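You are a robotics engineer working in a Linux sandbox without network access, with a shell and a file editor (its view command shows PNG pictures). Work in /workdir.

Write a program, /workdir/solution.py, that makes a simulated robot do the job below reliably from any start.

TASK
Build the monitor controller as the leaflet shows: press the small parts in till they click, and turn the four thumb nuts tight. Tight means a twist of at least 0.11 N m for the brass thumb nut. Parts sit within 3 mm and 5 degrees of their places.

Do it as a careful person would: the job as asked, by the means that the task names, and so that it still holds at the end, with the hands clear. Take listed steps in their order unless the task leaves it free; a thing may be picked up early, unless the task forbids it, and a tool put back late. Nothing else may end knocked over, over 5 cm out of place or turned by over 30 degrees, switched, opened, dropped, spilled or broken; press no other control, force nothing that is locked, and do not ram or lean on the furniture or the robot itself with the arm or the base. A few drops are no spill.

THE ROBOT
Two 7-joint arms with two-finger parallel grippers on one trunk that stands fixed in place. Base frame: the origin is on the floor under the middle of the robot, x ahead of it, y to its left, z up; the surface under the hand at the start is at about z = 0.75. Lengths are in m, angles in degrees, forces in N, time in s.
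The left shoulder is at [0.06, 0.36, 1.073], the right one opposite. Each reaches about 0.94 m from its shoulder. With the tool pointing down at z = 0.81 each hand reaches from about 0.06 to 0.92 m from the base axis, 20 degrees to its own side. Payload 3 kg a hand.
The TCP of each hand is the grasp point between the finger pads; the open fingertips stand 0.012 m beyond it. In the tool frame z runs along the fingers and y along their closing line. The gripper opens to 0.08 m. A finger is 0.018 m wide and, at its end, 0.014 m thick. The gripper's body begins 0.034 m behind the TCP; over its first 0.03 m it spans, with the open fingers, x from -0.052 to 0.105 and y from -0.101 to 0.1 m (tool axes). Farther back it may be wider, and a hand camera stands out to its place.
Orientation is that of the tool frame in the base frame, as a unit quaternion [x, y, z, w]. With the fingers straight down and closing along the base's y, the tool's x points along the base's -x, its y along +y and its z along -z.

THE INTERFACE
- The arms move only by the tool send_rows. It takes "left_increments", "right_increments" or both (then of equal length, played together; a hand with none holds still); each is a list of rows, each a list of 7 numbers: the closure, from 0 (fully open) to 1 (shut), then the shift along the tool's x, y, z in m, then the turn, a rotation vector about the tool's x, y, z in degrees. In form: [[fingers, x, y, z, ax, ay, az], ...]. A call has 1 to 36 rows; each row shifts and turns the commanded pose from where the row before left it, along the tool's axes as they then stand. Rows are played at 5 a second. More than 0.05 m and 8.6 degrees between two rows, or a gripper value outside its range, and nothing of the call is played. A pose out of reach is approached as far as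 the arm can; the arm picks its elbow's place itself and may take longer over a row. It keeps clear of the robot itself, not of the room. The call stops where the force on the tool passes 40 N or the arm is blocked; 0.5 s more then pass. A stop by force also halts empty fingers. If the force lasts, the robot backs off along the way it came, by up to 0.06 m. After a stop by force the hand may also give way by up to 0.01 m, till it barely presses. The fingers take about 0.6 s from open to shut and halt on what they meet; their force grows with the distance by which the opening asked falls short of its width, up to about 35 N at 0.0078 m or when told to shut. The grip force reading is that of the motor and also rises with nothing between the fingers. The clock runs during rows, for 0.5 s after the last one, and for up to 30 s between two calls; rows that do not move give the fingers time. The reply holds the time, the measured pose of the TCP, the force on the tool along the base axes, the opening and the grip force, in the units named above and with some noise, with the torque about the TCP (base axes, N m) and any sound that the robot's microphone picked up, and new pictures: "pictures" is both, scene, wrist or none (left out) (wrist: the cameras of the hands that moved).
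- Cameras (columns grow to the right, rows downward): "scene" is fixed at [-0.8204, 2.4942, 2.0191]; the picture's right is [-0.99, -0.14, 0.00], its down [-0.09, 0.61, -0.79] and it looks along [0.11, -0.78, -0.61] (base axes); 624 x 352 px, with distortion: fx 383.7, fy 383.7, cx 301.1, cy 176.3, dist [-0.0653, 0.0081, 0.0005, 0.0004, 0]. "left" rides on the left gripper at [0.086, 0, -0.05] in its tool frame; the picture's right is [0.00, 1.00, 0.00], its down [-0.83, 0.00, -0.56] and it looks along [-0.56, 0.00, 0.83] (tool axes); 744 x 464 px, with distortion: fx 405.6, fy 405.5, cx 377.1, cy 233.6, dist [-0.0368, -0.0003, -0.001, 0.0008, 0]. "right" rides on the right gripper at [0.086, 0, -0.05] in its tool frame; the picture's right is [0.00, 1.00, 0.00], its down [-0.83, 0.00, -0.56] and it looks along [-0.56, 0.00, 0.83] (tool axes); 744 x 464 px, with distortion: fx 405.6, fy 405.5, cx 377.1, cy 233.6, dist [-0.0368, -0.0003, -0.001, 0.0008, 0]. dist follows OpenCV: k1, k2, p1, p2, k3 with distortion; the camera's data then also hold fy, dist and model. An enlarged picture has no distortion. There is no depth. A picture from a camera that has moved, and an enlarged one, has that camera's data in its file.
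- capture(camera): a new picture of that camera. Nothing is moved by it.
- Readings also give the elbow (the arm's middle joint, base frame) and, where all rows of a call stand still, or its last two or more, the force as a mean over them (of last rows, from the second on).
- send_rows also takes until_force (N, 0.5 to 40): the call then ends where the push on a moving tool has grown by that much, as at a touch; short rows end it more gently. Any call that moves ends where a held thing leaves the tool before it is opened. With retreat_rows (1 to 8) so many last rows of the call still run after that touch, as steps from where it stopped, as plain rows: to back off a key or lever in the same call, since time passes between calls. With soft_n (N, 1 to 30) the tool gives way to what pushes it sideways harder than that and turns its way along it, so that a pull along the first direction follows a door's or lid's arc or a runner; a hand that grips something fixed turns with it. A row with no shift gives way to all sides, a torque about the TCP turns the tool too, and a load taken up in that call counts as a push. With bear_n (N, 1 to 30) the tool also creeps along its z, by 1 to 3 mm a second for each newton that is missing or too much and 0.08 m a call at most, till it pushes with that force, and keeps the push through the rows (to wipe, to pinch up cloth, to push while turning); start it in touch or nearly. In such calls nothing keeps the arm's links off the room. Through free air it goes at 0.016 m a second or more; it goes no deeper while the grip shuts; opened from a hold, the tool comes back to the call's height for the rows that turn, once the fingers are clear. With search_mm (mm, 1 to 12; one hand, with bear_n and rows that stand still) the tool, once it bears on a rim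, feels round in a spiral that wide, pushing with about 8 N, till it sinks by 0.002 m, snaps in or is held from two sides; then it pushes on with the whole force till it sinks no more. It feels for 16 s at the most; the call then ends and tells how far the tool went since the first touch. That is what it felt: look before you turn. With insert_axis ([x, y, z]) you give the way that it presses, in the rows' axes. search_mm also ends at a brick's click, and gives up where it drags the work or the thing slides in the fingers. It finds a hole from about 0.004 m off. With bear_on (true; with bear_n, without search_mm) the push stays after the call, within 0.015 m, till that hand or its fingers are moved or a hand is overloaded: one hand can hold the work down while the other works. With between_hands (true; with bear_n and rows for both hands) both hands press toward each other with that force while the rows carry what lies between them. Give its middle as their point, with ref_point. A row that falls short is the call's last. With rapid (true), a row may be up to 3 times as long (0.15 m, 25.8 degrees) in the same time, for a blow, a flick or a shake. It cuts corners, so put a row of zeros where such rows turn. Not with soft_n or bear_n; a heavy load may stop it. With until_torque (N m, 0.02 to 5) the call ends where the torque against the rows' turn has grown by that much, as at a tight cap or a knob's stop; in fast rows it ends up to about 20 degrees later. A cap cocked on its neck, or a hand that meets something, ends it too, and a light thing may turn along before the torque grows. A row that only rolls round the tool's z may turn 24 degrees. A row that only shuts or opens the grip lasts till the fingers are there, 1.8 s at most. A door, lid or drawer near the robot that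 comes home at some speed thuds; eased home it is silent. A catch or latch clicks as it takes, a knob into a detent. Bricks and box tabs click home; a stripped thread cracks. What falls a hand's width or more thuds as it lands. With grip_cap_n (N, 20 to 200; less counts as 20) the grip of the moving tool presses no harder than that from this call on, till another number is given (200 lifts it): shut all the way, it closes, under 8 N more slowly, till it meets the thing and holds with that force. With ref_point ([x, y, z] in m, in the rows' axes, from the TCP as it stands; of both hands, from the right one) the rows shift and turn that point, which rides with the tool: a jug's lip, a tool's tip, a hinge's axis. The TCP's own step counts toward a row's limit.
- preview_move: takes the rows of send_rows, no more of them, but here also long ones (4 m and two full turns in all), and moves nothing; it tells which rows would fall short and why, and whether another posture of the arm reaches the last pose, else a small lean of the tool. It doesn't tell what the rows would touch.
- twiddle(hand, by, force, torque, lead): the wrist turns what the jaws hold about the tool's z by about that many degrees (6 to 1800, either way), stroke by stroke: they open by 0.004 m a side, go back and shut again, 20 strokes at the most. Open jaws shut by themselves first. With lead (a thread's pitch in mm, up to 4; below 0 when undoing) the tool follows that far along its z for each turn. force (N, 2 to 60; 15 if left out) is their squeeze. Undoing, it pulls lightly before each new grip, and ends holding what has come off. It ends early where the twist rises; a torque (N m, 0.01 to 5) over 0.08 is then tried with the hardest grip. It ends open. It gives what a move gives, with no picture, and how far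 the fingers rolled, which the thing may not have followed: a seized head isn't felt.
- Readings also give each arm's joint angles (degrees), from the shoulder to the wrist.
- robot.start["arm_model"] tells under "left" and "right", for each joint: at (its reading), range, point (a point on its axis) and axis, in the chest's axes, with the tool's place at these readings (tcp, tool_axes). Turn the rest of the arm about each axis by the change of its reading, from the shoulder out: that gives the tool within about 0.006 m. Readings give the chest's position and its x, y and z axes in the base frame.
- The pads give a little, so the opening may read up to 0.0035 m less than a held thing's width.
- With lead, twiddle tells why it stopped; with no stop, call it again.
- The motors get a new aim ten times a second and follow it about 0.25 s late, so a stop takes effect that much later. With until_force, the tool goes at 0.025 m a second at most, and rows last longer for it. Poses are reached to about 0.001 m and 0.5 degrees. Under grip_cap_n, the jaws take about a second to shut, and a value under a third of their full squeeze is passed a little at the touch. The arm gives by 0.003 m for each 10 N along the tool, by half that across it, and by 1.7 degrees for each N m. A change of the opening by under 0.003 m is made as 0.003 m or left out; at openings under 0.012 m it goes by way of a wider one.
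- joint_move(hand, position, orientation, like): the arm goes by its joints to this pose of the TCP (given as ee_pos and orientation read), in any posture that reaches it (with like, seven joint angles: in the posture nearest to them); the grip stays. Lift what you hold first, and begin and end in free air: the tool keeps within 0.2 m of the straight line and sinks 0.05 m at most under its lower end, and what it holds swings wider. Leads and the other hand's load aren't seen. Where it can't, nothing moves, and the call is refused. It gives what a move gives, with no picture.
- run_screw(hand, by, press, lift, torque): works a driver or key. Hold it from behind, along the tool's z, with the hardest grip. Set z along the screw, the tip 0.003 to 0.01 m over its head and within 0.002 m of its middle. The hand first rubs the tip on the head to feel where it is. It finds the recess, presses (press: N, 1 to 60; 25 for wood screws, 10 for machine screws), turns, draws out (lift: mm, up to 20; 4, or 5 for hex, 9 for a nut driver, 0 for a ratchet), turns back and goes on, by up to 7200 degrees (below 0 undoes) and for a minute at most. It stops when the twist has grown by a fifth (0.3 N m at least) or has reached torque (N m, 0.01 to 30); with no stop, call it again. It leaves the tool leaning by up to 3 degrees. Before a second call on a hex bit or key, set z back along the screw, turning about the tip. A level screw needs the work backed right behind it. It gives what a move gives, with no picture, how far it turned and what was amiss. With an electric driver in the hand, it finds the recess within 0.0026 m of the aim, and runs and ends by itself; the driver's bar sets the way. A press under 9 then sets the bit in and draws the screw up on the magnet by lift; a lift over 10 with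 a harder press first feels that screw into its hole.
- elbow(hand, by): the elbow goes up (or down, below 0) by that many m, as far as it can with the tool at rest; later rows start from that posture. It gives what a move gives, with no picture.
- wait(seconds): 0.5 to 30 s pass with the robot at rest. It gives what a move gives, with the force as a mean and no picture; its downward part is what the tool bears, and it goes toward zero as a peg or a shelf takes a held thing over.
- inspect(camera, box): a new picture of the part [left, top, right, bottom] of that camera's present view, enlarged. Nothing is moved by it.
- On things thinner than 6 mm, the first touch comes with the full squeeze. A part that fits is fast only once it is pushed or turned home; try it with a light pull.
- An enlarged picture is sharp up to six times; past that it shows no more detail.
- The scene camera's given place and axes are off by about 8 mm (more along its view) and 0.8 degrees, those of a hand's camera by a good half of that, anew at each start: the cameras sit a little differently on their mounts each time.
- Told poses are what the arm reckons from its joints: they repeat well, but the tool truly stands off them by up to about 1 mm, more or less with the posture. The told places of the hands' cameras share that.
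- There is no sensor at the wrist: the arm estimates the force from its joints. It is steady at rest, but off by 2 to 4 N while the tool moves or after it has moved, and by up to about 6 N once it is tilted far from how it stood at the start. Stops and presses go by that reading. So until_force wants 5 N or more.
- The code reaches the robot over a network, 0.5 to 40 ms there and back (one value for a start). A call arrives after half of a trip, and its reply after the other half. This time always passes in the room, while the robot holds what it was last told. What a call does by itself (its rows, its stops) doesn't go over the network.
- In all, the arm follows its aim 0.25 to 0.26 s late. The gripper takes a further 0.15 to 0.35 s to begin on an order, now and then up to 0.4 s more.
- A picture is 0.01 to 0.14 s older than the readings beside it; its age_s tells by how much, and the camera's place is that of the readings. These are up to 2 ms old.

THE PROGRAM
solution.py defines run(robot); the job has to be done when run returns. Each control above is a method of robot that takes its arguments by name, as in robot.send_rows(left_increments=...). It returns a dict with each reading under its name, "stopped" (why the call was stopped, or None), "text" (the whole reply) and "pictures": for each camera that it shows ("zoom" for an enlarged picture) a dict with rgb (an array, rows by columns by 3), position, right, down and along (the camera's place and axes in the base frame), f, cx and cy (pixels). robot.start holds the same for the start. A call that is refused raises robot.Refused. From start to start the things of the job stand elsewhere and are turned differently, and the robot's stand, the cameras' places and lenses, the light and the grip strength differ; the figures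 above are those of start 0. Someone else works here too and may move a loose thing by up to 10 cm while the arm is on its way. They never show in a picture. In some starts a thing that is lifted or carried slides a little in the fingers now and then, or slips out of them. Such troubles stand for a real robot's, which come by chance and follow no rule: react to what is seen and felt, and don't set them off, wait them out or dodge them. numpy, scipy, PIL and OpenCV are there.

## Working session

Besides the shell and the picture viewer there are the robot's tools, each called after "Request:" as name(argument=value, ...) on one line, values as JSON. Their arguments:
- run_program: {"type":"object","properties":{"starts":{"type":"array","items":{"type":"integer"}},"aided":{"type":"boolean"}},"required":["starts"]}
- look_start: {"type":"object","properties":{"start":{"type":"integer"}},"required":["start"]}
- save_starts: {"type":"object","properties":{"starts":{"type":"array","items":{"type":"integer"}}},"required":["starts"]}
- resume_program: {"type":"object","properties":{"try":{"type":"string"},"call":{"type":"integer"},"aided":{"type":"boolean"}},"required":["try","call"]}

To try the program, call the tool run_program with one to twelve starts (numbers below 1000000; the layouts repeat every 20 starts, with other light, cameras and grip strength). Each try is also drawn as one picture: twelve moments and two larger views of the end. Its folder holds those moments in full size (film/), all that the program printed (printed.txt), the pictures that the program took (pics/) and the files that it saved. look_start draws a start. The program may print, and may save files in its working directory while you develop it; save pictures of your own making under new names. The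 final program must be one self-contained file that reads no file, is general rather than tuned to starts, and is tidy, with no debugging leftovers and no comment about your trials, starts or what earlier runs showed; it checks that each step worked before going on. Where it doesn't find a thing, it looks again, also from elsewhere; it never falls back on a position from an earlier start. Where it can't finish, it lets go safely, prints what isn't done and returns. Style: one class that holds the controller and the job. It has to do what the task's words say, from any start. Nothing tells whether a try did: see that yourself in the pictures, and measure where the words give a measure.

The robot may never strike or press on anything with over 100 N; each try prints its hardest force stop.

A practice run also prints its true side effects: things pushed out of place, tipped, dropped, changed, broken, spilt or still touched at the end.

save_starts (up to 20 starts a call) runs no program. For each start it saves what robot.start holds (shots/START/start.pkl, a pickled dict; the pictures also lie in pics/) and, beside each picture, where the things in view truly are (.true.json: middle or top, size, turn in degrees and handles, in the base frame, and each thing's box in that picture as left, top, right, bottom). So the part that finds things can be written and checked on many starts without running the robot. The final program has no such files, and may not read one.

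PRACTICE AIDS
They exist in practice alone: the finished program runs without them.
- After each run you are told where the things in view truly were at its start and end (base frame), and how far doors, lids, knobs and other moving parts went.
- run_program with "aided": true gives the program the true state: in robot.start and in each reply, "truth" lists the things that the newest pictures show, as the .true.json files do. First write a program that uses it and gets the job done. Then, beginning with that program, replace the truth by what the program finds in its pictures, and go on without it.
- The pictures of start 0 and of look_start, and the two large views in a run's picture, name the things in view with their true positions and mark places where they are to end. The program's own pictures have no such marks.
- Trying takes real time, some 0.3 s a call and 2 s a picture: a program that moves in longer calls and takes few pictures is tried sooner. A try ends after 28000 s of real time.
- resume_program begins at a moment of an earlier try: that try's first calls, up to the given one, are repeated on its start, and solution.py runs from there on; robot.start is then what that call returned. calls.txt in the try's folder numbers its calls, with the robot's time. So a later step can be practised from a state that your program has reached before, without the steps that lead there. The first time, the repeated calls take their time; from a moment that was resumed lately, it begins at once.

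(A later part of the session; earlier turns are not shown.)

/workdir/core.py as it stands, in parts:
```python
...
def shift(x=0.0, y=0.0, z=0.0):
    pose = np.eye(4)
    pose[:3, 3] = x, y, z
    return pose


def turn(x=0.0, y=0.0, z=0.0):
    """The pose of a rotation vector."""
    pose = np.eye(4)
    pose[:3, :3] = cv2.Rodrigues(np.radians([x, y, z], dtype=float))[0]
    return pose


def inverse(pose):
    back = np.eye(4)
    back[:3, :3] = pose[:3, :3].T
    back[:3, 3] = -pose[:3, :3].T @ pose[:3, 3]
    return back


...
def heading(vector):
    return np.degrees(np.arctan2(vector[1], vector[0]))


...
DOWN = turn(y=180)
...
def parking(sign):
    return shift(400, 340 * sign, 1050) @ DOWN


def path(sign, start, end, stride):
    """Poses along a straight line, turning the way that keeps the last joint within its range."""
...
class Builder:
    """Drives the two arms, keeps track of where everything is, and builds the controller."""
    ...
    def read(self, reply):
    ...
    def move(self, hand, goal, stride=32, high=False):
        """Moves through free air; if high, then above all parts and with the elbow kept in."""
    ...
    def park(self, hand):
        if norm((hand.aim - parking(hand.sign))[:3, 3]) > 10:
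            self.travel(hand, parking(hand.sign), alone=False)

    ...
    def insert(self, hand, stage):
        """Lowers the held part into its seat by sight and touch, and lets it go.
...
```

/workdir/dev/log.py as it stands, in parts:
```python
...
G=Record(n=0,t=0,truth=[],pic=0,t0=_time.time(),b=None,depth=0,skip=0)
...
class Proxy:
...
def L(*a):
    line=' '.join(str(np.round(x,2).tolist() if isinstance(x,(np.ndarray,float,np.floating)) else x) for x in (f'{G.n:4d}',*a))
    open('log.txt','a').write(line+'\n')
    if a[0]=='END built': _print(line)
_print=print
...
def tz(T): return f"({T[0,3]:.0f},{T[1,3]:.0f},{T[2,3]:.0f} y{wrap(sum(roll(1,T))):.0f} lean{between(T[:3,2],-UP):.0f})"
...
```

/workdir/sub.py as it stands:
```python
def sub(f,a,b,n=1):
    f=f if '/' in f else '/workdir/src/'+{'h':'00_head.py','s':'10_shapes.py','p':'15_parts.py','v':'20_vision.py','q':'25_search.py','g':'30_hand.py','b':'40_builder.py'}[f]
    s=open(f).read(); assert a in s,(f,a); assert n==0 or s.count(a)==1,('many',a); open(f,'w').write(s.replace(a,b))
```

```bash
cd /workdir && cat src/10_shapes.py src/20_vision.py
```

```text
# Shapes: each thing is a few convex solids, each of one paint.

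MAT_COLOUR = np.array([62, 92, 125])
COLOURS = [  # paint, then its hue, saturation and value in a picture that is balanced on the mat
    ("mat", (188, 216.5), (0.22, 2), (14, 999)),
    ("green", (85, 155), (0.14, 2), (20, 999)),
    ("brass", (30, 50), (0.45, 2), (14, 999)),
    ("brass", (45, 78), (0.3, 2), (14, 999)),
    ("red", (-32, 11), (0.48, 2), (20, 999)),
    ("blue", (216.5, 245), (0.33, 2), (14, 999)),
    ("orange", (12, 30), (0.55, 2), (45, 999)),
    ("yellow", (36, 55), (0.5, 2), (25, 999)),
    ("black", (-99, 999), (-1, 2), (-99, 47)),
    ("black", (-99, 999), (-1, 0.22), (-99, 72)),
    ("white", (-99, 70), (-1, 0.42), (66, 999)),
    ("white", (-99, 999), (-1, 0.15), (66, 999)),
    ("pink", (-18, 14), (0.17, 0.5), (55, 999)),
]
PAINTS = [*dict.fromkeys(colour[0] for colour in COLOURS), "light", "dark"]


def solid(paint, foot, top, rounded=False, smooth=False):
    """The convex solid between two polygons that run anticlockwise.

    The upright edges of a rounded solid, and all edges of a smooth one, show only in its outline.
    """
    foot, top = np.asarray(foot, float), np.asarray(top, float)
    after = np.roll(np.arange(len(foot)), -1)
    sides = unit(np.cross(foot[after] - foot, top - foot))
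    up = unit(np.cross(foot[1] - foot[0], foot[2] - foot[1]))
    edges, faces = [], []
    for i, j in enumerate(after):
        edges += [(foot[i], foot[j], sides[i], -up, smooth), (top[i], top[j], sides[i], up, smooth),
                  (foot[j], top[j], sides[i], sides[j], smooth or rounded)]
        faces += [(foot[i], foot[j], top[j]), (foot[i], top[j], top[i]),
                  (top[i], top[j], top.mean(0)), (foot[j], foot[i], foot.mean(0))]
    normals = np.vstack([sides, up, -up])
    offsets = (normals * np.vstack([foot, top[0], foot[0]])).sum(1)
    return Record(paint=PAINTS.index(paint), corners=np.vstack([foot, top]), edges=edges,
                  faces=np.array(faces), planes=np.c_[normals, offsets])


def block(paint, size, z, at=(0, 0), top_size=None, top_at=None, smooth=False):
    square = np.array([[-0.5, -0.5], [0.5, -0.5], [0.5, 0.5], [-0.5, 0.5]])
    return solid(paint, np.c_[square * size + at, [z[0]] * 4],
                 np.c_[square * (top_size or size) + (top_at or at), [z[1]] * 4], smooth=smooth)


def rod(paint, diameter, z, at=(0, 0), sides=24):
    angles = np.arange(sides) * 2 * np.pi / sides
    ring = np.c_[np.cos(angles), np.sin(angles)] * diameter / 2 + at
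    return solid(paint, np.c_[ring, [z[0]] * sides], np.c_[ring, [z[1]] * sides], rounded=sides > 6)


def shape(pitch, *solids, sheer=0.05):
    """Joins solids, with samples about a pitch apart along their edges and twice that on their faces.

    The solids hide only what lies deeper than sheer behind them.
    """
    corners = np.vstack([one.corners for one in solids])
    form = Record(planes=np.vstack([one.planes for one in solids]), sheer=sheer, paint=solids[0].paint,
                  firsts=np.cumsum([0] + [len(one.planes) for one in solids[:-1]]), corners=corners,
                  middle=(corners.min(0) + corners.max(0)) / 2, size=np.ptp(corners, axis=0))
    rows = []
    for one in solids:
        for start, end, left, right, smooth in one.edges:
            count = int(norm(end - start) / pitch + 0.5) or int(norm(end - start) > 0.4)
            rows += [[*(start + (end - start) * (k + 0.5) / count), *unit(end - start), *left, *right, smooth,
                      one.paint] for k in range(count)]
    rows = np.array(rows)
    form.edge = Record(point=rows[:, :3], along=rows[:, 3:6], left=rows[:, 6:9], right=rows[:, 9:12],
                       smooth=rows[:, 12] > 0, paint=rows[:, 13].astype(int))
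    form.frame = np.vstack([corners, form.edge.point])
    faces = np.vstack([one.faces for one in solids])
    paints = np.concatenate([[one.paint] * len(one.faces) for one in solids])
    spans = np.cross(faces[:, 1] - faces[:, 0], faces[:, 2] - faces[:, 0])
    tally = np.cumsum(norm(spans)) / 2
    chosen = np.searchsorted(tally, np.arange(pitch ** 2, tally[-1], 2 * pitch ** 2))
    points = (faces[chosen] * np.random.default_rng(0).dirichlet(np.ones(3), len(chosen))[..., None]).sum(1)
    outer = distance(form, np.eye(4), points + unit(spans[chosen]) * 0.02) > 0
    form.skin = Record(point=points[outer], normal=unit(spans[chosen])[outer], paint=paints[chosen][outer])
    return form


def hides(form, pose, eye, points):
    """Whether a shape lies between the eye and each of the points."""
    back = inverse(pose)
    planes = form.planes.astype(np.float32)
    start = np.float32(apply(back, points)) @ planes[:, :3].T - planes[:, 3] + form.sheer
    slope = np.float32(apply(back, eye)) @ planes[:, :3].T - planes[:, 3] + form.sheer - start
    crossing = -start / np.where(slope == 0, 1e-9, slope)
    enter = np.maximum.reduceat(np.where(slope < 0, crossing, 0), form.firsts, axis=1)
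    leave = np.minimum.reduceat(np.where(slope >= 0, crossing, 1), form.firsts, axis=1)
    return (enter < leave).any(1)


def distance(form, pose, points):
    """About how far each point lies outside a shape; below 0 it lies inside."""
    beyond = apply(inverse(pose), points) @ form.planes[:, :3].T - form.planes[:, 3]
    return np.maximum.reduceat(beyond, form.firsts, axis=1).min(1)


def gap(form, pose, other, other_pose):
    """About how much room there is between two shapes, up to 8."""
    least = 8
    for (a, a_pose), (b, b_pose) in permutations([(form, pose), (other, other_pose)]):
        points = apply(inverse(a_pose) @ b_pose, b.frame)
        points = points[(abs(points - a.middle) < a.size / 2 + 8).all(1)]
        least = distance(a, np.eye(4), points).min(initial=least) if len(points) else least
    return least


# Vision: a view is a picture with the pose of its camera and the hand that hides some of it.

def paint_maps(rgb):
    """How well each pixel matches each paint, from 0 to 1; light and dark have no bounds."""
    hue, saturation, value = cv2.split(cv2.cvtColor(rgb, cv2.COLOR_RGB2HSV))
    channels = (((hue + 60) % 360 - 60, 4), (saturation, 0.1), (value, 14))
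    maps = np.zeros((len(PAINTS),) + hue.shape, np.float32)
    for paint, *ranges in COLOURS:
        match = 1
        for (channel, blur), (low, high) in zip(channels, ranges):
            match = match * np.clip(np.minimum(channel - low, high - channel) / blur + 0.5, 0, 1)
        maps[PAINTS.index(paint)] = np.maximum(maps[PAINTS.index(paint)], match)
    maps[-1] = np.log(110 / (value + 12)) / 0.2 + 0.5
    maps[-2] = 5 - maps[-1]
    return maps.transpose(1, 2, 0)


def make_view(picture, tool, mount, gain, hand_form):
    """Its levels hold the colours, the paint shares and, last, where the hand isn't in the way."""
    rgb = cv2.GaussianBlur(picture["rgb"].astype(np.float32), (0, 0), 0.7) * np.float32(gain)
    centre = np.array([picture["cx"], picture["cy"]])
    pixels = np.dstack(np.meshgrid(np.arange(4, rgb.shape[1], 8), np.arange(4, rgb.shape[0], 8)))
    rays = np.dstack([(pixels - centre) / picture["f"], np.ones(pixels.shape[:2])])
    hidden = hides(hand_form, np.eye(4), mount[:3, 3], apply(mount, 300 * rays.reshape(-1, 3)))
    free = cv2.resize(cv2.erode(np.float32(~hidden).reshape(pixels.shape[:2]), None), rgb.shape[1::-1])
    free[:8] = free[-8:] = free[:, :8] = free[:, -8:] = 0
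    levels = [np.dstack([rgb, paint_maps(rgb), free])]
    while len(levels) < 5:
        levels.append(cv2.pyrDown(levels[-1]))
    return Record(rgb=rgb, levels=levels, focal=picture["f"], centre=centre, tool=tool, eye=tool @ mount,
                  hand=(hand_form, tool), screens=[])


def project(view, points):
    local = apply(inverse(view.eye), points)
    return local[..., :2] / np.maximum(local[..., 2:], 1) * view.focal + view.centre


def sample(view, pixels, level=0):
    """The colours and paint shares at some pixels (rows by columns by 2)."""
    return cv2.remap(view.levels[level], np.float32(pixels / 2 ** level), None, cv2.INTER_LINEAR,
                     borderMode=cv2.BORDER_REPLICATE)


def in_sight(view, form, pose, points):
    """The indices of those points of a shape that the picture shows."""
    pixels = project(view, points)
    shown = np.flatnonzero(((pixels > 2) & (pixels < np.array(view.rgb.shape[1::-1]) - 3)).all(1))
    for screen in [(form, pose), view.hand, *view.screens]:
        shown = shown[~hides(*screen, view.eye[:3, 3], points[shown])]
    return shown


def trace(view, form, pose, reach):
    """Looks for each visible edge of a shape within reach of where the pose puts it.

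    Gives, per sample, its place, the direction across it, the offset of the edge found and its strength.
    """
    edge = form.edge
    rays = apply(inverse(pose), view.eye[:3, 3]) - edge.point
    left, right = (rays * edge.left).sum(1) > 0, (rays * edge.right).sum(1) > 0
    used = np.flatnonzero((left != right) | (left & ~edge.smooth))
    used = used[in_sight(view, form, pose, apply(pose, edge.point[used]))]
    if len(used) < 3:
        return np.zeros((0, 9))
    points = apply(pose, edge.point[used])
    across = unit(np.cross(rays[used], edge.along[used]))
    across *= np.sign((across * (edge.left + edge.right)[used]).sum(1, keepdims=True) + 1e-9)
    across = across @ pose[:3, :3].T
    flat = across @ view.eye[:3, :2]
    pixel_size = apply(inverse(view.eye), points)[:, 2] / view.focal * norm(flat)
    stride = max(reach / np.median(pixel_size) / 8, 0.8)
    steps = np.arange(-10, 11)
    line = sample(view, project(view, points)[:, None] + unit(flat)[:, None] * (steps * stride)[:, None],
                  int(np.clip(np.log2(stride) + 0.3, 0, 4)))
    rows = np.arange(len(used))
    colour, paint = line[..., :3], line[rows, :, 3 + edge.paint[used]]
    change = colour[:, 2:] - colour[:, :-2]
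    change = norm(2 * change - change.mean(2, keepdims=True))
    strength = change[:, 1:-1] / ((colour[:, 4:] + colour[:, :-4]).mean(2) / 2 + 25)
    strength = strength ** 2 / (strength ** 2 + 0.2 ** 2)
    strength *= np.where((left != right)[used, None], 0.3 + 0.7 * np.clip(paint[:, :-4] - paint[:, 4:], 0, 1), 0.7)
    strength *= (change[:, 1:-1] >= change[:, :-2]) & (change[:, 1:-1] >= change[:, 2:])
    best = np.argmax(strength * np.exp(-(steps[2:-2] * stride * pixel_size[:, None] / reach) ** 2), axis=1)
    before, at, after = (change[rows, best + k] for k in range(3))
    offset = steps[best + 2] + np.clip((after - before) / (2 * (2 * at - before - after) + 1e-6), -1, 1)
    return np.c_[points, across, offset * stride * pixel_size, strength[rows, best], pixel_size, used]


def trusts(found, reach):
    """The weight of each traced sample; a whole picture counts as a dozen or so measurements."""
    offset, strength, pixel_size = found[:, 6:9].T
    noise = 0.08 + 0.5 * pixel_size
    return strength / (1 + (offset / np.maximum(reach / 3, noise / 2)) ** 2) / noise ** 2 * 16 / (len(found) + 20)


def fit(views, form, pose, spread, reach=3.0, axes=np.eye(4), finest=0.3):
    """Moves a shape onto the edges in the views.

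    spread is how far the first pose may be off: three shifts and three turns along the given axes.
    """
    stiffness = np.diag(1 / np.r_[spread[:3], np.radians(spread[3:])] ** 2)
    frame = np.kron(np.eye(2), axes[:3, :3])
    stiffness, moved = frame @ stiffness @ frame.T, np.zeros(6)
    pixel_size = min(norm(apply(pose, form.middle) - view.eye[:3, 3]) / view.focal for view in views)
    finest = max(finest, 2 * pixel_size)
    for scale in [*np.geomspace(max(reach, finest), finest, 2 + int(3 * np.log2(max(reach / finest, 1)))), finest]:
        middle = apply(pose, form.middle)
        matrix, pull = stiffness.copy(), -stiffness @ moved
        for view in views:
            found = trace(view, form, pose, scale)
            levers = np.c_[found[:, 3:6], np.cross(found[:, :3] - middle, found[:, 3:6])]
            weighted = levers.T * trusts(found, scale) / (1 + scale / 0.6) ** 2 * 2.25
            matrix += weighted @ levers
            pull += weighted @ found[:, 6]
        step = np.linalg.solve(matrix, pull)
        moved += step
        pose = shift(*(middle + step[:3])) @ turn(*np.degrees(step[3:])) @ shift(*-middle) @ pose
    return pose
```

```bash
cd /workdir && cat src/25_search.py; cat dev/log.py; cat dev/stop.py dev/joints.py; cat mk.py res.py; ls dev
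```

```text
def agreement(views, form, pose):
    """How well a shape explains the views, from 0 to 1: by its outline, its inner edges and its paints."""
    sums = np.zeros((2, 3))
    for view in views:
        eye = view.eye[:3, 3]
        size = norm(apply(pose, form.middle) - eye) / view.focal
        found = trace(view, form, pose, max(0.4, 2 * size))
        met = found[:, 7] / (1 + (found[:, 6] / (0.3 + size / 2)) ** 2)
        inner = hides(form, pose, eye, 2 * (found[:, :3] + 2 * found[:, 3:6]) - eye)
        points = apply(pose, form.skin.point)
        used = np.flatnonzero((unit(eye - points) * (form.skin.normal @ pose[:3, :3].T)).sum(1) > 0.25)
        used = used[in_sight(view, form, pose, points[used])]
        paints = sample(view, project(view, points)[:, None])[used, 0, 3 + form.skin.paint[used]]
        sums += np.transpose([(share.sum(), len(share)) for share in (met[~inner], met[inner], np.clip(paints, 0, 1))])
    return sums[0] / (sums[1] + 4)


def rating(views, name, pose):
    """The agreement as one number, a little higher for the side that is usually up."""
    ups = (pose @ np.array(TWINS[name]))[:, 2, :3] @ USUAL_UP.get(name, UP)
    return agreement(views, FORMS[name], pose) @ [0.55, 0.2, 0.25] + 0.03 * (ups.max() > 0.9)


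def glance(views, form, poses, reach):
    """A quick, rough score for many poses of a shape."""
    edge, skin = form.edge, form.skin
    on_edge = np.random.default_rng(0).permutation(len(edge.point))[:260]
    on_skin = np.random.default_rng(0).permutation(len(skin.point))[:120]
    out = unit(edge.left + edge.right)[on_edge] * reach
    points = np.vstack([edge.point[on_edge] - out, edge.point[on_edge] + out, skin.point[on_skin]])
    channels = 3 + np.r_[edge.paint[on_edge], edge.paint[on_edge], skin.paint[on_skin]]
    normals = np.vstack([edge.left[on_edge], edge.right[on_edge], skin.normal[on_skin]])
    offsets = (normals * np.vstack([edge.point[on_edge], edge.point[on_edge], skin.point[on_skin]])).sum(1)
    sums = np.zeros((4, len(poses)))
    for view in views:
        local = np.float32(inverse(view.eye) @ poses)
        level = int(np.clip(np.log2(reach * view.focal / np.median(norm(local[:, :3, 3]))) - 0.3, 0, 4))
        image = view.levels[level]
        x, y, z = (local[:, :3, :3] @ np.float32(points.T) + local[:, :3, 3:]).transpose(1, 0, 2)
        column, row = (np.clip((across / np.maximum(z, 1) * view.focal + middle) / 2 ** level + 0.5, 0, count - 1)
                       .astype(int) for across, middle, count in zip((x, y), view.centre, image.shape[1::-1]))
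        inside, outside, paint = np.split(image[row, column, channels], [len(out), 2 * len(out)], axis=1)
        facing = -(local[:, :3, :3] * local[:, :3, 3:]).sum(1) @ normals.T > offsets
        left, right, front = np.split(facing, [len(out), 2 * len(out)], axis=1)
        free = np.split(image[row, column, -1], [len(out), 2 * len(out)], axis=1)
        rim, front = (left != right) * free[0] * free[1], front * free[2]
        sums += [(rim * np.clip(inside - outside, -1, 1)).sum(1), rim.sum(1),
                 (front * np.clip(paint, 0, 1)).sum(1), front.sum(1)]
    return sums[0] / (sums[1] + 10) + 0.4 * sums[2] / (sums[3] + 10)


def mismatch(name, poses, pose):
    """About how far the surface of a part at each of some poses lies from where it is at one pose."""
    form, twins = FORMS[name], pose @ np.array(TWINS[name])
    traces = np.einsum("nij,tij->nt", poses[:, :3, :3], twins[:, :3, :3]).max(1)
    offsets = (poses - pose)[:, :3] @ np.r_[form.middle, 1]
    return norm(offsets) + np.sqrt(np.maximum(3 - traces, 0)) * norm(form.size) / 3


def distinct(name, poses, apart, count):
    """The first of these poses that lie so far apart."""
    chosen = []
    while len(poses) and len(chosen) < count:
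        chosen.append(poses[0])
        poses = poses[mismatch(name, poses, poses[0]) > apart]
    return np.array(chosen)


@cache
def attitudes(name, level):
    """Ways that a part may lie, on one of its sides or anyhow. Large parts lie about level."""
    large = name in LARGE
    ups = [UP] if large else [up for up in product((0, 1, -1), repeat=3) if 0 < norm(up) <= (1 if level else 2)]
    ways = [turn(z=yaw) @ (turn(x=180) if tuple(up) == (0, 0, -1) else swing(up, UP))
            for up in ups for yaw in range(0, 360, 6 if large else 15)]
    return distinct(name, np.array(ways) @ shift(*-FORMS[name].middle), 1, len(ways))


def climb(views, form, poses, start, freedom):
    """Improves rough poses by trial, within the freedom of three shifts and three turns; the best come first."""
    rng = np.random.default_rng(0)
    for spread in np.geomspace(start, 0.6, 6):
        steps = rng.normal(size=(len(poses), 12, 6)) * spread * 0.6 * freedom
        steps[:, 0] = 0
        turns = Rotation.from_rotvec(steps[..., 3:].reshape(-1, 3) * 2 / norm(form.size)).as_matrix()
        trials = np.tile(poses[:, None], (1, 12, 1, 1))
        trials[..., :3, :3] = turns.reshape(-1, 12, 3, 3) @ trials[..., :3, :3]
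        trials[..., :3, 3] += steps[..., :3] + (poses[:, None, :3, :3] - trials[..., :3, :3]) @ form.middle
        scores = glance(views, form, trials.reshape(-1, 4, 4), max(spread, 1.2)).reshape(-1, 12)
        poses = trials[np.arange(len(poses)), scores.argmax(1)][np.argsort(-scores.max(1))]
    return poses


def grounded(form, poses, ground):
    """The same poses, raised or lowered till they touch a level."""
    poses = np.array(poses)
    poses[..., 2, 3] = ground - (poses[..., 2, :3] @ form.corners.T).min(-1)
    return poses


def search(views, name, point, doubt, ground):
    """The best rating and pose of a part whose upper side is within doubt of a point."""
    form, rough = FORMS[name], HEAT_SINK_HULL if name == "heat sink" else FORMS[name]
    start, found = max(doubt / 4, 2), []
    for level in (True, False):
        ways = attitudes(name, level)
        poses = np.tile(ways, (max(int(12 * doubt * (1 if level else 3)) // len(ways), 1) + 1, 1, 1))
        upward = np.maximum(poses[:, 2, :3] @ rough.skin.normal.T, 0) * (rough.skin.paint == rough.paint) + 1e-6
        anchors = upward @ rough.skin.point / upward.sum(1, keepdims=True)
        strays = np.random.default_rng(0).uniform(-1, 1, (len(poses), 3)) * [doubt, doubt, min(doubt, 6)]
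        strays[:len(ways)] = 0
        poses[:, :3, 3] = point + strays - np.einsum("nij,nj->ni", poses[:, :3, :3], anchors)
        poses = grounded(form, poses, ground) if level else poses
        poses = distinct(name, poses[np.argsort(-glance(views, rough, poses, 1.3 * start))], start, 24)
        poses = distinct(name, climb(views, rough, poses, start, [1, 1, 0, 0, 0, 1] if level else 1), 3, 5)
        spread = [6, 6, 0.2, 0.7, 0.7, 20] if level else [6, 6, 6, 20, 20, 20]
        if rough is not form:
            hull = fit(views, rough, poses[0], spread, 2) @ shift(*form.middle)
            poses = distinct(name, hull @ CUBE_WAYS @ shift(*-form.middle), 3, 12)
            poses = grounded(form, poses, ground) if level else poses
        for pose in poses:
            pose = fit(views, form, fit(views, rough, pose, spread, 2), spread, 0.9)
            found.append((rating(views, name, pose) + 0.03 * level, pose))
    return best_of(found)


def best_of(found):
    return max(found, key=lambda one: one[0])


def polish(views, name, pose, spread, axes=np.eye(4), restarts=10):
    """Fits a part from a pose and from some around it; gives the best rating and pose."""
    form, rng = FORMS[name], np.random.default_rng(0)
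    middle = placed(axes, apply(pose, form.middle))
    found = []
    for restart in range(restarts + 1):
        stray = rng.normal(size=6) * spread * (restart > 0)
        start = middle @ shift(*stray[:3]) @ turn(*stray[3:]) @ inverse(middle) @ pose
        fitted = fit(views, form, start, spread, 1 if restart else max(spread[:3]) + 0.5, axes)
        found.append((rating(views, name, fitted) - 0.04 * (restart > 0), fitted))
    return best_of(found)


def best_views(views, point, count=4):
    """The nearest of the views that show a point."""
    shown = [view for view in views if sample(view, project(view, [[point]]), 3)[0, 0, -1] > 0.8]
    return sorted(shown, key=lambda view: norm(view.eye[:3, 3] - point) / view.focal)[:count]


def sweep(views, grid, height):
    """The mean of the views on a level grid of points, with how many of them see each point."""
    points = np.dstack([grid, np.full(grid.shape[:2], height)])
    total = 0
    for view in views:
        shown = sample(view, project(view, points), 1)
        total = total + np.dstack([shown[..., :-1] * shown[..., -1:], shown[..., -1]])
    return total[..., 3:-1] / np.maximum(total[..., -1:], 1e-3), total[..., -1]


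def sightings(views, names, low, high, cell=2.0):
    """For each kind of part, the points within a box where its paint stands out, the clearest first."""
    grid = np.dstack(np.meshgrid(*(np.arange(a, b, cell) for a, b in zip(low[:2], high[:2]))))
    heights = np.arange(low[2], high[2], 3.5)
    maps = {name: [] for name in names}
    for height in heights:
        paints, seen = sweep(views, grid, height)
        trust = np.clip(seen / 2, 0, 1)
        paints = np.dstack([np.clip(paints, 0, 1), paints[..., -1]])

        def blur(paint, width):
            return (cv2.GaussianBlur(paints[..., paint] * trust, (0, 0), width / cell)
                    / (cv2.GaussianBlur(trust, (0, 0), width / cell) + 1e-3))

        for name in names:
            paint, width = FORMS[name].paint, np.sqrt(np.prod(np.sort(FORMS[name].size)[1:])) / 4
            contrast = blur(paint, width) - blur(paint, 2.5 * width)
            if name == "spacer":
                contrast = np.maximum(contrast, 0.5 * (blur(-1, 1) - blur(-1, 3)) * blur(paint, 4) ** 2)
            maps[name].append(contrast * trust)
    found = {}
    for name, stack in maps.items():
        stack = np.array(stack)
        best = stack.max(0)
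        rows, columns = np.nonzero((best >= cv2.dilate(best, np.ones((7, 7)))) & (best > 0.08))
        order = np.argsort(-best[rows, columns])
        found[name] = np.c_[grid[rows, columns], heights[stack.argmax(0)[rows, columns]], best[rows, columns]][order]
    return found


def find_mat(views):
    """The pose of the mat, or None if no blue patch has its size."""
    grid = np.dstack(np.meshgrid(np.arange(150, 1150, 5), np.arange(-750, 750, 5)))
    paints, seen = sweep(views, grid, MAT)
    blue = np.uint8((paints[..., PAINTS.index("mat")] > 0.5) & (seen > 0.5))
    count, labels, sizes, _ = cv2.connectedComponentsWithStats(cv2.morphologyEx(blue, cv2.MORPH_OPEN, None))
    if count < 2:
        return None
    middle, size, angle = cv2.minAreaRect(np.float32(grid[labels == 1 + sizes[1:, -1].argmax()]))
    if abs(np.sort(size) - MAT_FORM.size[:2]).max() > 35:
        return None
    pose = shift(*middle, MAT) @ turn(z=wrap(angle + 90 * (size[0] > size[1]), 180))
    return fit(views, MAT_FORM, pose, [20, 20, 0.1, 0.02, 0.02, 3], reach=25)


def calibrate(views, mount, mat):
    """Where a camera truly sits on its hand, from the edges of the open fingers and of the mat."""
    stiffness = np.diag(1 / np.r_[5, 5, 5, np.radians([0.6, 0.6, 0.6]), 30, 30, 1, np.radians([0.05, 0.05, 3])] ** 2)
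    moved = np.zeros(12)
    for reach in (12, 10, 8, 6, 4, 3, 2, 1.5, 1, 0.7, 0.5, 0.5):
        matrix, pull = stiffness.copy(), -stiffness @ moved
        for view in views:
            for form, pose, span in ((FINGER_EDGES, view.tool, reach), (MAT_FORM, mat, 2 * reach + 1)):
                hand = view.hand if form is MAT_FORM else (form, pose)
                found = trace(Record(**{**vars(view), "eye": view.tool @ mount, "hand": hand}), form, pose, span)
                points, across = apply(inverse(view.tool), found[:, :3]), found[:, 3:6] @ view.tool[:3, :3]
                of_mat = np.c_[found[:, 3:6], np.cross(found[:, :3] - mat[:3, 3], found[:, 3:6])] * (form is MAT_FORM)
                levers = np.c_[-across, -np.cross(points - mount[:3, 3], across), of_mat]
                weighted = levers.T * trusts(found, span) / (1 + reach / 0.6) ** 2
                matrix += weighted @ levers
                pull += weighted @ found[:, 6]
        step = np.linalg.solve(matrix, pull)
        moved += step
        mount = placed(turn(*np.degrees(step[3:6])) @ mount, mount[:3, 3] + step[:3])
        mat = placed(turn(*np.degrees(step[9:])) @ mat, mat[:3, 3] + step[6:9])
    return mount, mat


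import time as _time, base64 as _b64
G=Record(n=0,t=0,truth=[],pic=0,t0=_time.time(),b=None,depth=0,skip=0)
KEYS={'base':'base','board':'green con','heat sink':'sink','red module':'red f','blue module':'blue a','fuse':'fuse','jumper':'jumper','spacer':'spacer','cover':'cover','nut':'nut'}
class Proxy:
    def __init__(s,r): s._r=r; s.start=r.start; s.Refused=r.Refused
    def __getattr__(s,k):
        f=getattr(s._r,k)
        def g(**a):
            G.n+=1; r=f(**a); G.t=r.get('t',G.t)
            if r.get('truth'): G.truth=r['truth']
            if k=='inspect': return r
            G.last=r
            if r.get('heard'): L('heard',r['heard'])
            if r['stopped'] and "row's line" not in r['stopped']: L('STOP',k,r['stopped'])
            if k=='twiddle':
                h=a['hand']; L('twiddle',np.array(r[h+'_ee_pos'])*1000,[l for l in r['text'].split('\n') if 'rolled' in l or 'strokes' in l],r[h+'_wrist_torque'])
            if k=='elbow': L('elbow',a['hand'],r[a['hand']+'_elbow'])
            for h in ('left','right'):
                if not -0.42<r[h+'_elbow'][1]<0.55: L('ELBOW OUT',h,r[h+'_elbow'])
            return r
        return g
def L(*a):
    line=' '.join(str(np.round(x,2).tolist() if isinstance(x,(np.ndarray,float,np.floating)) else x) for x in (f'{G.n:4d}',*a))
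    open('log.txt','a').write(line+'\n')
    if a[0]=='END built': _print(line)
_print=print
def print(*a,**k): _print(G.n,*a,flush=True); L('!!',*a)
def pz(T): return f"({T[0,3]:.1f},{T[1,3]:.1f},{T[2,3]:.1f} y{heading(T[:3,0]):.1f} t{between(T[:3,2],UP):.1f})"
def tz(T): return f"({T[0,3]:.0f},{T[1,3]:.0f},{T[2,3]:.0f} y{wrap(sum(roll(1,T))):.0f} lean{between(T[:3,2],-UP):.0f})"
def vs_truth(name,pose):
    m=apply(pose,FORMS[name].middle); c=[(norm(m-np.array(t['centre'])*1000),t) for t in G.truth if KEYS[name] in t['name']]
    if not c: return ''
    e,t=min(c,key=lambda x:x[0]); return f"truth{(np.array(t['centre'])*1000-m).round(1).tolist()} y{t['yaw']} t{t['tilt']}"
def overlay(views,items,tag):
    ims=[]
    for v in views[:4]:
        im=np.clip(v.rgb[...,::-1]*1.2,0,255).astype(np.uint8).copy()
        for F,Q in items:
            f=trace(v,F,Q,max(.4,2*norm(Q[:3,3]-v.eye[:3,3])/v.focal))
            for p,s in zip(project(v,f[:,:3]),f[:,7]): cv2.circle(im,tuple(np.round(p*16).astype(int)),18,(0,int(255*s),int(255*(1-s))),-1,cv2.LINE_AA,4)
        ims.append(cv2.rotate(im,cv2.ROTATE_180))
    cv2.imwrite(f'o{G.n:04d}_{tag.replace(" ","")}.jpg',np.hstack(ims),[cv2.IMWRITE_JPEG_QUALITY,80])
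_polish=polish
def polish(views,name,pose,spread,axes=np.eye(4),restarts=10):
    s,Q=_polish(views,name,pose,spread,axes,restarts)
    if G.stack[-1] not in ('candidates',) and not (G.stack[-1]=='study' and restarts==0):
        mid=FORMS[name].middle; d=(apply(Q,mid)-apply(pose,mid))@axes[:3,:3]; r=rotation_vector(Q@inverse(pose))@axes[:3,:3]
        L(G.stack[-1],name,round(s,2),pz(Q),'moved',d.round(1),r.round(1),vs_truth(name,Q)); overlay(views,[(FORMS[name],Q)],G.stack[-1]+'_'+name)
    return s,Q
G.stack=['']
def wrapm(name,before=None,after=None):
    f=getattr(Builder,name)
    def g(self,*a,**k):
        x=before(self,*a,**k) if before else None
        G.stack.append(name)
        try: r=f(self,*a,**k)
        finally: G.stack.pop()
        if after: after(self,r,x,*a,**k)
        return r
    setattr(Builder,name,g)
def state(b):
    th=lambda t:dict(name=t.name,pose=t.pose,seat=getattr(t,'seat',None))
    return dict(n=G.n,built=[th(t) for t in b.built],loose=[th(t) for t in b.loose],mat=b.mat,leaflet=b.leaflet,surveys=b.surveys,
        hands=[dict(aim=h.aim,mount=h.mount,gain=h.gain,closure=h.closure,lens={k:(v if k!='rgb' else v.shape) for k,v in h.lens.items()}) for h in b.hands])
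def b_install(b,st):
    L('=====',st.name,len(b.built),'sim',G.t,'real',round(_time.time()-G.t0)); keep(f's{len(b.built):02d}_{G.n}',state(b))
wrapm('install',b_install)
def a_stock(b,r,x,views):
    L('stock',round(_time.time()-x),'s',pz(b.base.pose),*[f"{t.name}{apply(t.pose,t.form.middle).round().astype(int).tolist()}" for t in b.loose])
    for v in views: v.screens=[]
    for k in (0,4): overlay(views[k:k+4],[(t.form,t.pose) for t in b.loose+b.built]+b.fixtures[1:],f'stock{k}')
wrapm('take_stock',lambda *a:_time.time(),a_stock)
wrapm('orient',None,lambda b,r,x:L('mat',pz(b.mat),'leaflet',pz(inverse(b.mat)@b.leaflet),[(h.mount[:3,3].round(1).tolist(),h.gain.round(2).tolist()) for h in b.hands]))
for _n in ('candidates','study','sight_load','hand_over','confirm'): wrapm(_n)
wrapm('take',lambda b,t,p:L('take',t.name,p.hand.side,tz(p.tool),'cost',round(p.cost,1),'touch',p.grasp.touch,'room',round(b.room(p.tool,p.grasp,b.obstacles(t)),1)),lambda b,r,x,t,p:L('  held',p.hand.width,'of',round(p.grasp.width,1),'miss',(r@p.grasp.pose)[:3,3].round(1)))
wrapm('sight_work')
def a_feel(b,r,x,hand,goal,*a,**k):
    if r or G.stack[-1] in('insert','press'):
        if G.stack[-1]=='insert' and not r and not a and not k: return
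        L('feel',G.stack[-1],'touch' if r else 'free','left',(hand.tool-goal)[:3,3].round(1),'F',G.last[hand.side+'_contact_force'],'h %.1f'%((inverse(b.base.pose)@hand.load.pose)[2,3]-G.seat[2,3]) if hand.load and G.stack[-1]=='insert' else '')
wrapm('feel',None,a_feel)
def b_insert(b,hand,st): G.seat=st.seat; L('insert',hand.side,'width',hand.width)
wrapm('insert',b_insert,lambda b,r,x,hand,st:L('  in',tz(hand.tool),b.clicked))
wrapm('push',None,lambda b,r,x,hand,f,sway=0:L('push',f,sway,G.last[hand.side+'_contact_force'],tz(hand.tool),'h %.1f'%((inverse(b.base.pose)@hand.load.pose)[2,3]-G.seat[2,3]) if hand.load else ''))
wrapm('tighten')
wrapm('press',lambda *a:L('press'))
wrapm('set_down',None,lambda b,r,x,hand,st:L('set down',tz(hand.tool)))
def run(robot):
    b=G.b=Builder(Proxy(robot)) if not RESUME else resume(robot)
    try: b.build()
    finally: L('END built',len(b.built)-1,'of',len(STAGES),'sim',G.t,'real',round(_time.time()-G.t0))
RESUME=None
def resume(robot):
    S=_pickle.loads(_b64.b64decode(RESUME)); G.n=S['n']; px=Proxy(robot); px.start=dict(robot.start)
    px.start['pictures']={s:{**h['lens'],'rgb':np.zeros(h['lens']['rgb'])} for s,h in zip(('left','right'),S['hands'])}
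    b=Builder(px)
    for h,x in zip(b.hands,S['hands']): h.aim,h.mount,h.gain,h.closure=x['aim'],x['mount'],x['gain'],x['closure']
    mk=lambda t:Record(form=FORMS[t['name']],**t)
    b.built=[mk(t) for t in S['built']]; b.base=b.built[0]; b.loose=[mk(t) for t in S['loose']]; b.mat,b.leaflet,b.surveys=S['mat'],S['leaflet'],S['surveys']
    b.fixtures=[(MAT_FORM,shift(z=-1.5)@b.mat),(LEAFLET_FORM,b.leaflet),*[(f,b.mat) for f in MAT_FITTINGS]]
    b.orient=lambda:None
    return b
_rec=Builder.recover
def _stop(self,st):
    G.fails=getattr(G,'fails',0)+1
    if G.fails>MAXFAIL: raise SystemExit
    _rec(self,st)
Builder.recover=_stop
MAXFAIL=0
_send0=Builder.send
def _send(self,hand,poses,**o):
    try: return _send0(self,hand,poses,**o)
    finally:
        r=G.last; L('   j',hand.side,len(poses),tz(hand.tool),'elbow',hand.elbow.round().astype(int).tolist(),[round(x) for x in r[hand.side+'_joint angles']])
Builder.send=_send
import sys,glob
s=''.join(open(f).read() for f in sorted(glob.glob('/workdir/src/*.py')))
open('/workdir/core.py','w').write(s)
if len(sys.argv)>1: s+='\n\n'+open('/workdir/dev/hooks.py').read()+''.join('\n\n'+open(f).read() for f in sys.argv[1:])
open('/workdir/solution.py','w').write(s)
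# python3 res.py runs/NNN_startX stage_index [extra dev scripts] -> builds solution.py for resume_program
import sys,glob,base64,subprocess,pickle
f=sorted(glob.glob(f'{sys.argv[1]}/s{int(sys.argv[2]):02d}_*.pkl'),key=lambda f:int(f.split('_')[-1][:-4]))[0]
open('/workdir/dev/_res.py','w').write('RESUME='+repr(base64.b64encode(open(f,'rb').read()).decode())+'\n')
subprocess.run(['python3','/workdir/mk.py','dev/log.py','dev/_res.py']+sys.argv[3:]); print('call',f.split('_')[-1][:-4])
_res.py
collect.py
h.py
hooks.py
joints.py
log.py
stop.py
t1.py
t2.py
t3.py
t4.py
```

```bash
cd /workdir && cat dev/hooks.py && grep -n "elbow\|ELBOW" runs/039_start7/log.txt | grep -v "ELBOW OUT" | grep -v "   j" | head -40; cat > dev/t5.py <<'EOF'
def run(robot):
    b=G.b=Builder(Proxy(robot)); h=b.hands[1]
    def show(tag): 
        r=G.last; _print(tag,tz(h.tool),h.elbow.round().tolist(),[round(x) for x in r['right_joint angles']],G.t)
    b.park(b.hands[0])
    b.move(h,shift(640,100,900)@DOWN); show('far')
    b.move(h,shift(390,-140,1050)@turn(y=12)@DOWN); show('near')
    j=G.last['right_joint angles']
    like=[j[0]+j[2],j[1],0,j[3],0,j[5],j[6]]
    r=b.read(b.robot.joint_move(hand='right',position=(h.aim[:3,3]/1000).tolist(),orientation=Rotation.from_matrix(h.aim[:3,:3]).as_quat().tolist(),like=like)); _print(r['text'][:300]); show('reset')
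    _print(inverse(h.aim)@h.tool)
    b.move(h,shift(0,0,-20)@h.aim); show('after'); _print((inverse(h.aim)@h.tool)[:3,3])
    b.move(h,shift(640,100,900)@DOWN,high=True); show('far')
    b.move(h,shift(560,-400,1000)@DOWN,high=True); show('park')
    b.move(h,shift(390,-140,1050)@turn(y=12)@DOWN,high=True); show('near')
    b.move(h,shift(540,-140,1020)@turn(y=12)@DOWN,high=True); show('2')
    b.move(h,shift(540,75,1020)@turn(y=12)@DOWN,high=True); show('3')
    b.move(h,shift(390,75,1050)@turn(y=12)@DOWN,high=True); show('4')
    b.move(h,shift(560,-400,1000)@DOWN,high=True); show('park')
EOF
python3 mk.py dev/log.py dev/joints.py dev/t5.py
```

```text
import pickle as _pickle
def keep(name, obj):
    _pickle.dump(obj, open(name + '.pkl', 'wb'))
def P(*a):
    print(*[np.round(x, 2).tolist() if isinstance(x, (np.ndarray, float, np.floating)) else x for x in a], flush=True)
def brief(T):
    return np.round(T[:3, 3], 2).tolist(), 'yaw', round(float(heading(T[:3, 0])), 2), 'tilt', round(float(between(T[:3, 2], UP)), 2)
6: 224 elbow right [0.08, -0.401, 1.3961]
9: 226 elbow right [-0.0592, -0.3951, 1.375]
12: 229 elbow left [0.233, 0.329, 1.348]
14: 231 elbow left [0.322, 0.258, 1.239]
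33: 249 elbow left [0.287, 0.2891, 1.2969]
35: 251 elbow left [0.246, 0.287, 1.3311]
112: 319 elbow right [0.0372, -0.396, 1.397]
115: 321 elbow right [-0.0587, -0.4232, 1.371]
123: 325 elbow left [0.2499, 0.2669, 1.322]
146: 337 elbow left [0.2248, 0.267, 1.3391]
190: 373 elbow right [0.0582, -0.3869, 1.398]
192: 375 elbow right [-0.058, -0.4181, 1.3719]
196: 379 elbow left [0.2759, 0.324, 1.3149]
204: 387 elbow left [0.3, 0.316, 1.2901]
217: 398 elbow left [0.2761, 0.272, 1.3021]
273: 447 elbow left [0.2882, 0.2791, 1.2921]
303: 474 elbow left [0.225, 0.2329, 1.3251]
413: 568 elbow left [-0.0581, 0.405, 1.3739]
458: 608 elbow right [0.2848, -0.2359, 1.2748]
489: 635 elbow right [0.3009, -0.2278, 1.2503]
506: 649 elbow right [0.283, -0.2038, 1.254]
```

Request:
run_program(starts=[7], aided=true)

```text
start 7: the program ran to its end; ended at 37 s after 21 calls; force stops 0; side effects: none; picture: runs/040_start7/film.png
truly, at the start (base frame, m): steel controller base middle [0.599, -0.001, 0.784], turned -90.0 degrees; green controller board middle [0.481, 0.002, 0.764], turned -115.0 degrees; white spacer middle [0.619, 0.417, 0.764], turned -129.0 degrees; white spacer middle [0.566, 0.426, 0.764], turned -112.0 degrees; white spacer middle [0.746, 0.258, 0.771], turned 70.0 degrees; white spacer middle [0.658, 0.138, 0.771], turned 43.0 degrees; clear cover middle [0.616, 0.26, 0.767], turned -90.0 degrees; black heat sink middle [0.486, 0.115, 0.766], turned 43.0 degrees; blue audio module middle [0.626, -0.124, 0.76], turned 161.0 degrees; orange fuse middle [0.731, 0.041, 0.76], turned 43.0 degrees; brass thumb nut middle [0.755, -0.154, 0.763], turned 131.0 degrees; brass thumb nut middle [0.535, -0.199, 0.763], turned 12.0 degrees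; brass thumb nut middle [0.643, -0.195, 0.763], turned -15.0 degrees; brass thumb nut middle [0.69, -0.266, 0.763], turned -117.0 degrees; blue kit board middle [0.598, 0.045, 0.758], turned -90.0 degrees
truly, at the end (base frame, m): steel controller base middle [0.599, -0.001, 0.784], turned -90.0 degrees; green controller board middle [0.481, 0.002, 0.764], turned -115.0 degrees; white spacer middle [0.619, 0.417, 0.764], turned -129.0 degrees; white spacer middle [0.566, 0.426, 0.764], turned -112.0 degrees; white spacer middle [0.746, 0.258, 0.771], turned 70.0 degrees; white spacer middle [0.658, 0.138, 0.771], turned 43.0 degrees; clear cover middle [0.616, 0.26, 0.767], turned -90.0 degrees; black heat sink middle [0.486, 0.115, 0.766], turned 43.0 degrees; red firmware module middle [0.499, -0.271, 0.76], turned -26.0 degrees; blue audio module middle [0.626, -0.124, 0.76], turned 161.0 degrees; orange fuse middle [0.731, 0.041, 0.76], turned 43.0 degrees; yellow voltage jumper middle [0.494, -0.185, 0.761], turned 29.0 degrees; brass thumb nut middle [0.755, -0.154, 0.763], turned 131.0 degrees; brass thumb nut middle [0.535, -0.199, 0.763], turned 12.0 degrees; brass thumb nut middle [0.643, -0.195, 0.763], turned -15.0 degrees; brass thumb nut middle [0.69, -0.266, 0.763], turned -117.0 degrees
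far (640,100,899 y-0 lean0) [295.0, -203.0, 1236.0] [30, 46, 11, 76, -9, 59, 43] 6.0
near (390,-140,1049 y-0 lean12) [27.0, -354.0, 1398.0] [19, -20, 12, 141, 10, 69, 25] 9.2
t: 10.3
left_ee_pos: [0.4, 0.3395, 1.0498]
left_orientation: [0.0, 1.0, 0.0, 0.0]
left_contact_force: [-0.4, -0.5, 1.1]
left_wrist_torque: [-0.15, -0.17, 0.01]
left_width: 0.0801
left_grip_force: 0.1
left_joint angles: [3.0, -36.5, 0.4, 156.3, 0.3, 60.2, 3.2]
left_elbow: [-0.061, 0.366, 1.3762]
righ
reset (389,-140,1050 y-0 lean12) [38.0, -372.0, 1399.0] [30, -19, 1, 140, 7, 69, 28] 10.3
[[ 0.99999776 -0.00177797 -0.00115256  0.6284709 ]
 [ 0.0017805   0.999996    0.00219615 -0.1       ]
 [ 0.00114865 -0.0021982   0.99999692 -0.07088251]
 [ 0.          0.          0.          1.        ]]
after (389,-140,1030 y-0 lean12) [45.0, -367.0, 1399.0] [30, -18, 1, 142, 7, 66, 28] 11.2
[0.56609739 0.1        0.22256177]
far (639,100,900 y0 lean0) [281.0, -186.0, 1239.0] [38, 45, 1, 77, -1, 58, 39] 16.0
park (559,-400,1000 y0 lean0) [126.0, -369.0, 1393.0] [9, -3, -14, 133, -1, 49, -4] 21.7
near (390,-140,1050 y-0 lean12) [35.0, -365.0, 1399.0] [26, -19, 4, 140, 8, 69, 27] 25.2
2 (540,-140,1020 y-0 lean12) [165.0, -316.0, 1379.0] [22, 6, 1, 117, 5, 68, 21] 26.9
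3 (540,76,1020 y0 lean12) [230.0, -235.0, 1322.0] [33, 26, 9, 89, 4, 74, 40] 29.8
4 (390,75,1050 y-0 lean12) [135.0, -279.0, 1380.0] [37, 5, 13, 114, 8, 69, 47] 31.5
park (560,-401,1000 y0 lean0) [127.0, -369.0, 1392.0] [10, -3, -14, 133, -1, 50, -4] 37.0
```

```bash
cd /workdir && cat > tmp/e1.py <<'EOF'
import sys; sys.path.insert(0,'/workdir')
from sub import sub
sub('g','shift(400, 340 * sign, 1050) @ DOWN','shift(560, 400 * sign, 1000) @ DOWN')
sub('dev/log.py',"""            for h in ('left','right'):
                if not -0.42<r[h+'_elbow'][1]<0.55: L('ELBOW OUT',h,r[h+'_elbow'])
""","""            for h in ('left','right'):
                if (h+'_increments' in a or a.get('hand')==h) and not -0.42<r[h+'_elbow'][1]<0.55: L('ELBOW OUT',h,r[h+'_elbow'])
""")
sub('dev/log.py',"if k=='elbow': L('elbow',a['hand'],r[a['hand']+'_elbow'])\n            ","")
EOF
python3 tmp/e1.py; grep -n "twiddle\|STOP\|=====" runs/039_start7/log.txt | sed -n 1,60p | cut -c1-260; sed -n '590,612p' runs/039_start7/calls.txt | cut -c1-200
```

```text
1: 219 ===== fuse 5 sim 0 real 250
70: 281 ===== jumper 6 sim 421.2 real 370
185: 369 ===== spacer 7 sim 543.9 real 529
235: 413 ===== spacer 8 sim 595.8 real 601
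277: 450 ===== spacer 9 sim 640.3 real 665
321: 489 ===== spacer 10 sim 688.2 real 749
363: 526 ===== cover 11 sim 735.3 real 830
409: 564 ===== nut 12 sim 779.2 real 899
447: 598 twiddle [577.1, 61.1, 823.9] ['fingers rolled: 720.0', 'strokes: 5'] [0.16, -0.06, 0.02]
449: 600 twiddle [576.2, 60.5, 821.6] ['fingers rolled: 720.0', 'strokes: 5'] [0.33, -0.02, -0.06]
452: 603 twiddle [577.8, 62.1, 820.5] ['fingers rolled: 720.0', 'strokes: 5'] [0.03, 0.02, -0.1]
454: 605 STOP twiddle the twist at the wrist rose to the torque asked for
455: 605 twiddle [578.0, 61.5, 822.6] ['fingers rolled: 51.0', 'strokes: 2'] [0.37, 0.1, 0.07]
463: 611 ===== nut 13 sim 985.7 real 1430
498: 642 twiddle [622.0, 62.7, 823.4] ['fingers rolled: 720.0', 'strokes: 6'] [0.39, 0.07, -0.06]
500: 644 twiddle [622.6, 62.8, 822.0] ['fingers rolled: 720.0', 'strokes: 6'] [0.25, -0.06, 0.05]
502: 646 STOP twiddle the twist at the wrist rose to the torque asked for
503: 646 twiddle [622.7, 62.2, 820.1] ['fingers rolled: 701.0', 'strokes: 7'] [0.22, -0.06, 0.13]
511: 652 ===== nut 14 sim 1190.2 real 1949
544: 681 twiddle [578.6, -63.2, 824.6] ['fingers rolled: 720.0', 'strokes: 5'] [0.12, 0.08, 0.05]
546: 683 twiddle [577.7, -64.4, 821.9] ['fingers rolled: 720.0', 'strokes: 5'] [0.24, 0.21, -0.02]
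548: 685 twiddle [577.5, -64.3, 822.7] ['fingers rolled: 720.0', 'strokes: 5'] [0.2, 0.18, 0.0]
550: 687 STOP twiddle the twist at the wrist rose to the torque asked for
551: 687 twiddle [577.9, -64.6, 822.2] ['fingers rolled: 64.0', 'strokes: 3'] [0.43, 0.15, -0.04]
557: 692 ===== nut 15 sim 1389.2 real 2535
590: 721 twiddle [621.3, -65.1, 823.4] ['fingers rolled: 720.0', 'strokes: 5'] [0.19, 0.26, -0.08]
592: 723 twiddle [621.0, -65.4, 820.9] ['fingers rolled: 720.0', 'strokes: 5'] [0.29, 0.22, -0.13]
594: 725 twiddle [621.4, -64.7, 821.2] ['fingers rolled: 720.0', 'strokes: 5'] [0.45, 0.37, -0.03]
596: 727 STOP twiddle the twist at the wrist rose to the torque asked for
597: 727 twiddle [621.1, -65.1, 821.1] ['fingers rolled: 22.0', 'strokes: 2'] [0.31, 0.15, 0.02]
590 812.1 s inspect
591 813.5 s send_rows
592 814.5 s send_rows
593 814.5 s inspect
594 814.7 s inspect
595 816.0 s send_rows
596 817.5 s send_rows
597 818.6 s send_rows
598 861.1 s twiddle
599 867.1 s send_rows
600 910.1 s twiddle
601 916.0 s send_rows
602 917.0 s send_rows
603 959.4 s twiddle
604 965.3 s send_rows
605 981.0 s twiddle
606 982.5 s send_rows
607 983.5 s send_rows
608 984.3 s elbow
609 985.7 s send_rows
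610 985.7 s inspect
611 986.1 s inspect
612 988.1 s send_rows
```

```bash
cd /workdir && cat > dev/t6.py <<'EOF'
def run(robot):
    px=Proxy(robot); r=robot.start
    side='right' if r['right_ee_pos'][2]<0.9 else 'left'
    def rows(R,**o): return px.send_rows(**{side+'_increments':R},**o)
    def show(tag,r):
        tr=[(t['name'][:5],t['yaw'],round(t['centre'][2]*1000,1)) for t in G.truth if ('nut' in t['name'] and t['centre'][2]>0.8) or 'base' in t['name']]
        _print(tag,r[side+'_wrist_torque'],r[side+'_contact_force'],r[side+'_width'],r[side+'_grip_force'],round(heading(Rotation.from_quat(r[side+'_orientation']).as_matrix()[:,0]),1),tr,r.get('heard'),r['stopped'])
    Z=[0]*6
    c=1-r[side+'_width']/0.08
    show('open',rows([[c,*Z]]*3,pictures='wrist'))
    show('shut',rows([[1,*Z]]*6,grip_cap_n=200,pictures='wrist'))
    for k in range(22):
        show(k,rows([[1,0,0,0,0,0,2.0]]+[[1,*Z]]*3,pictures='wrist'))
    show('open',rows([[c,*Z]]*5,pictures='wrist'))
    _print([t for t in G.truth if 'nut' in t['name']][0])
EOF
python3 mk.py dev/log.py dev/t6.py
```

```text
(no output)
```

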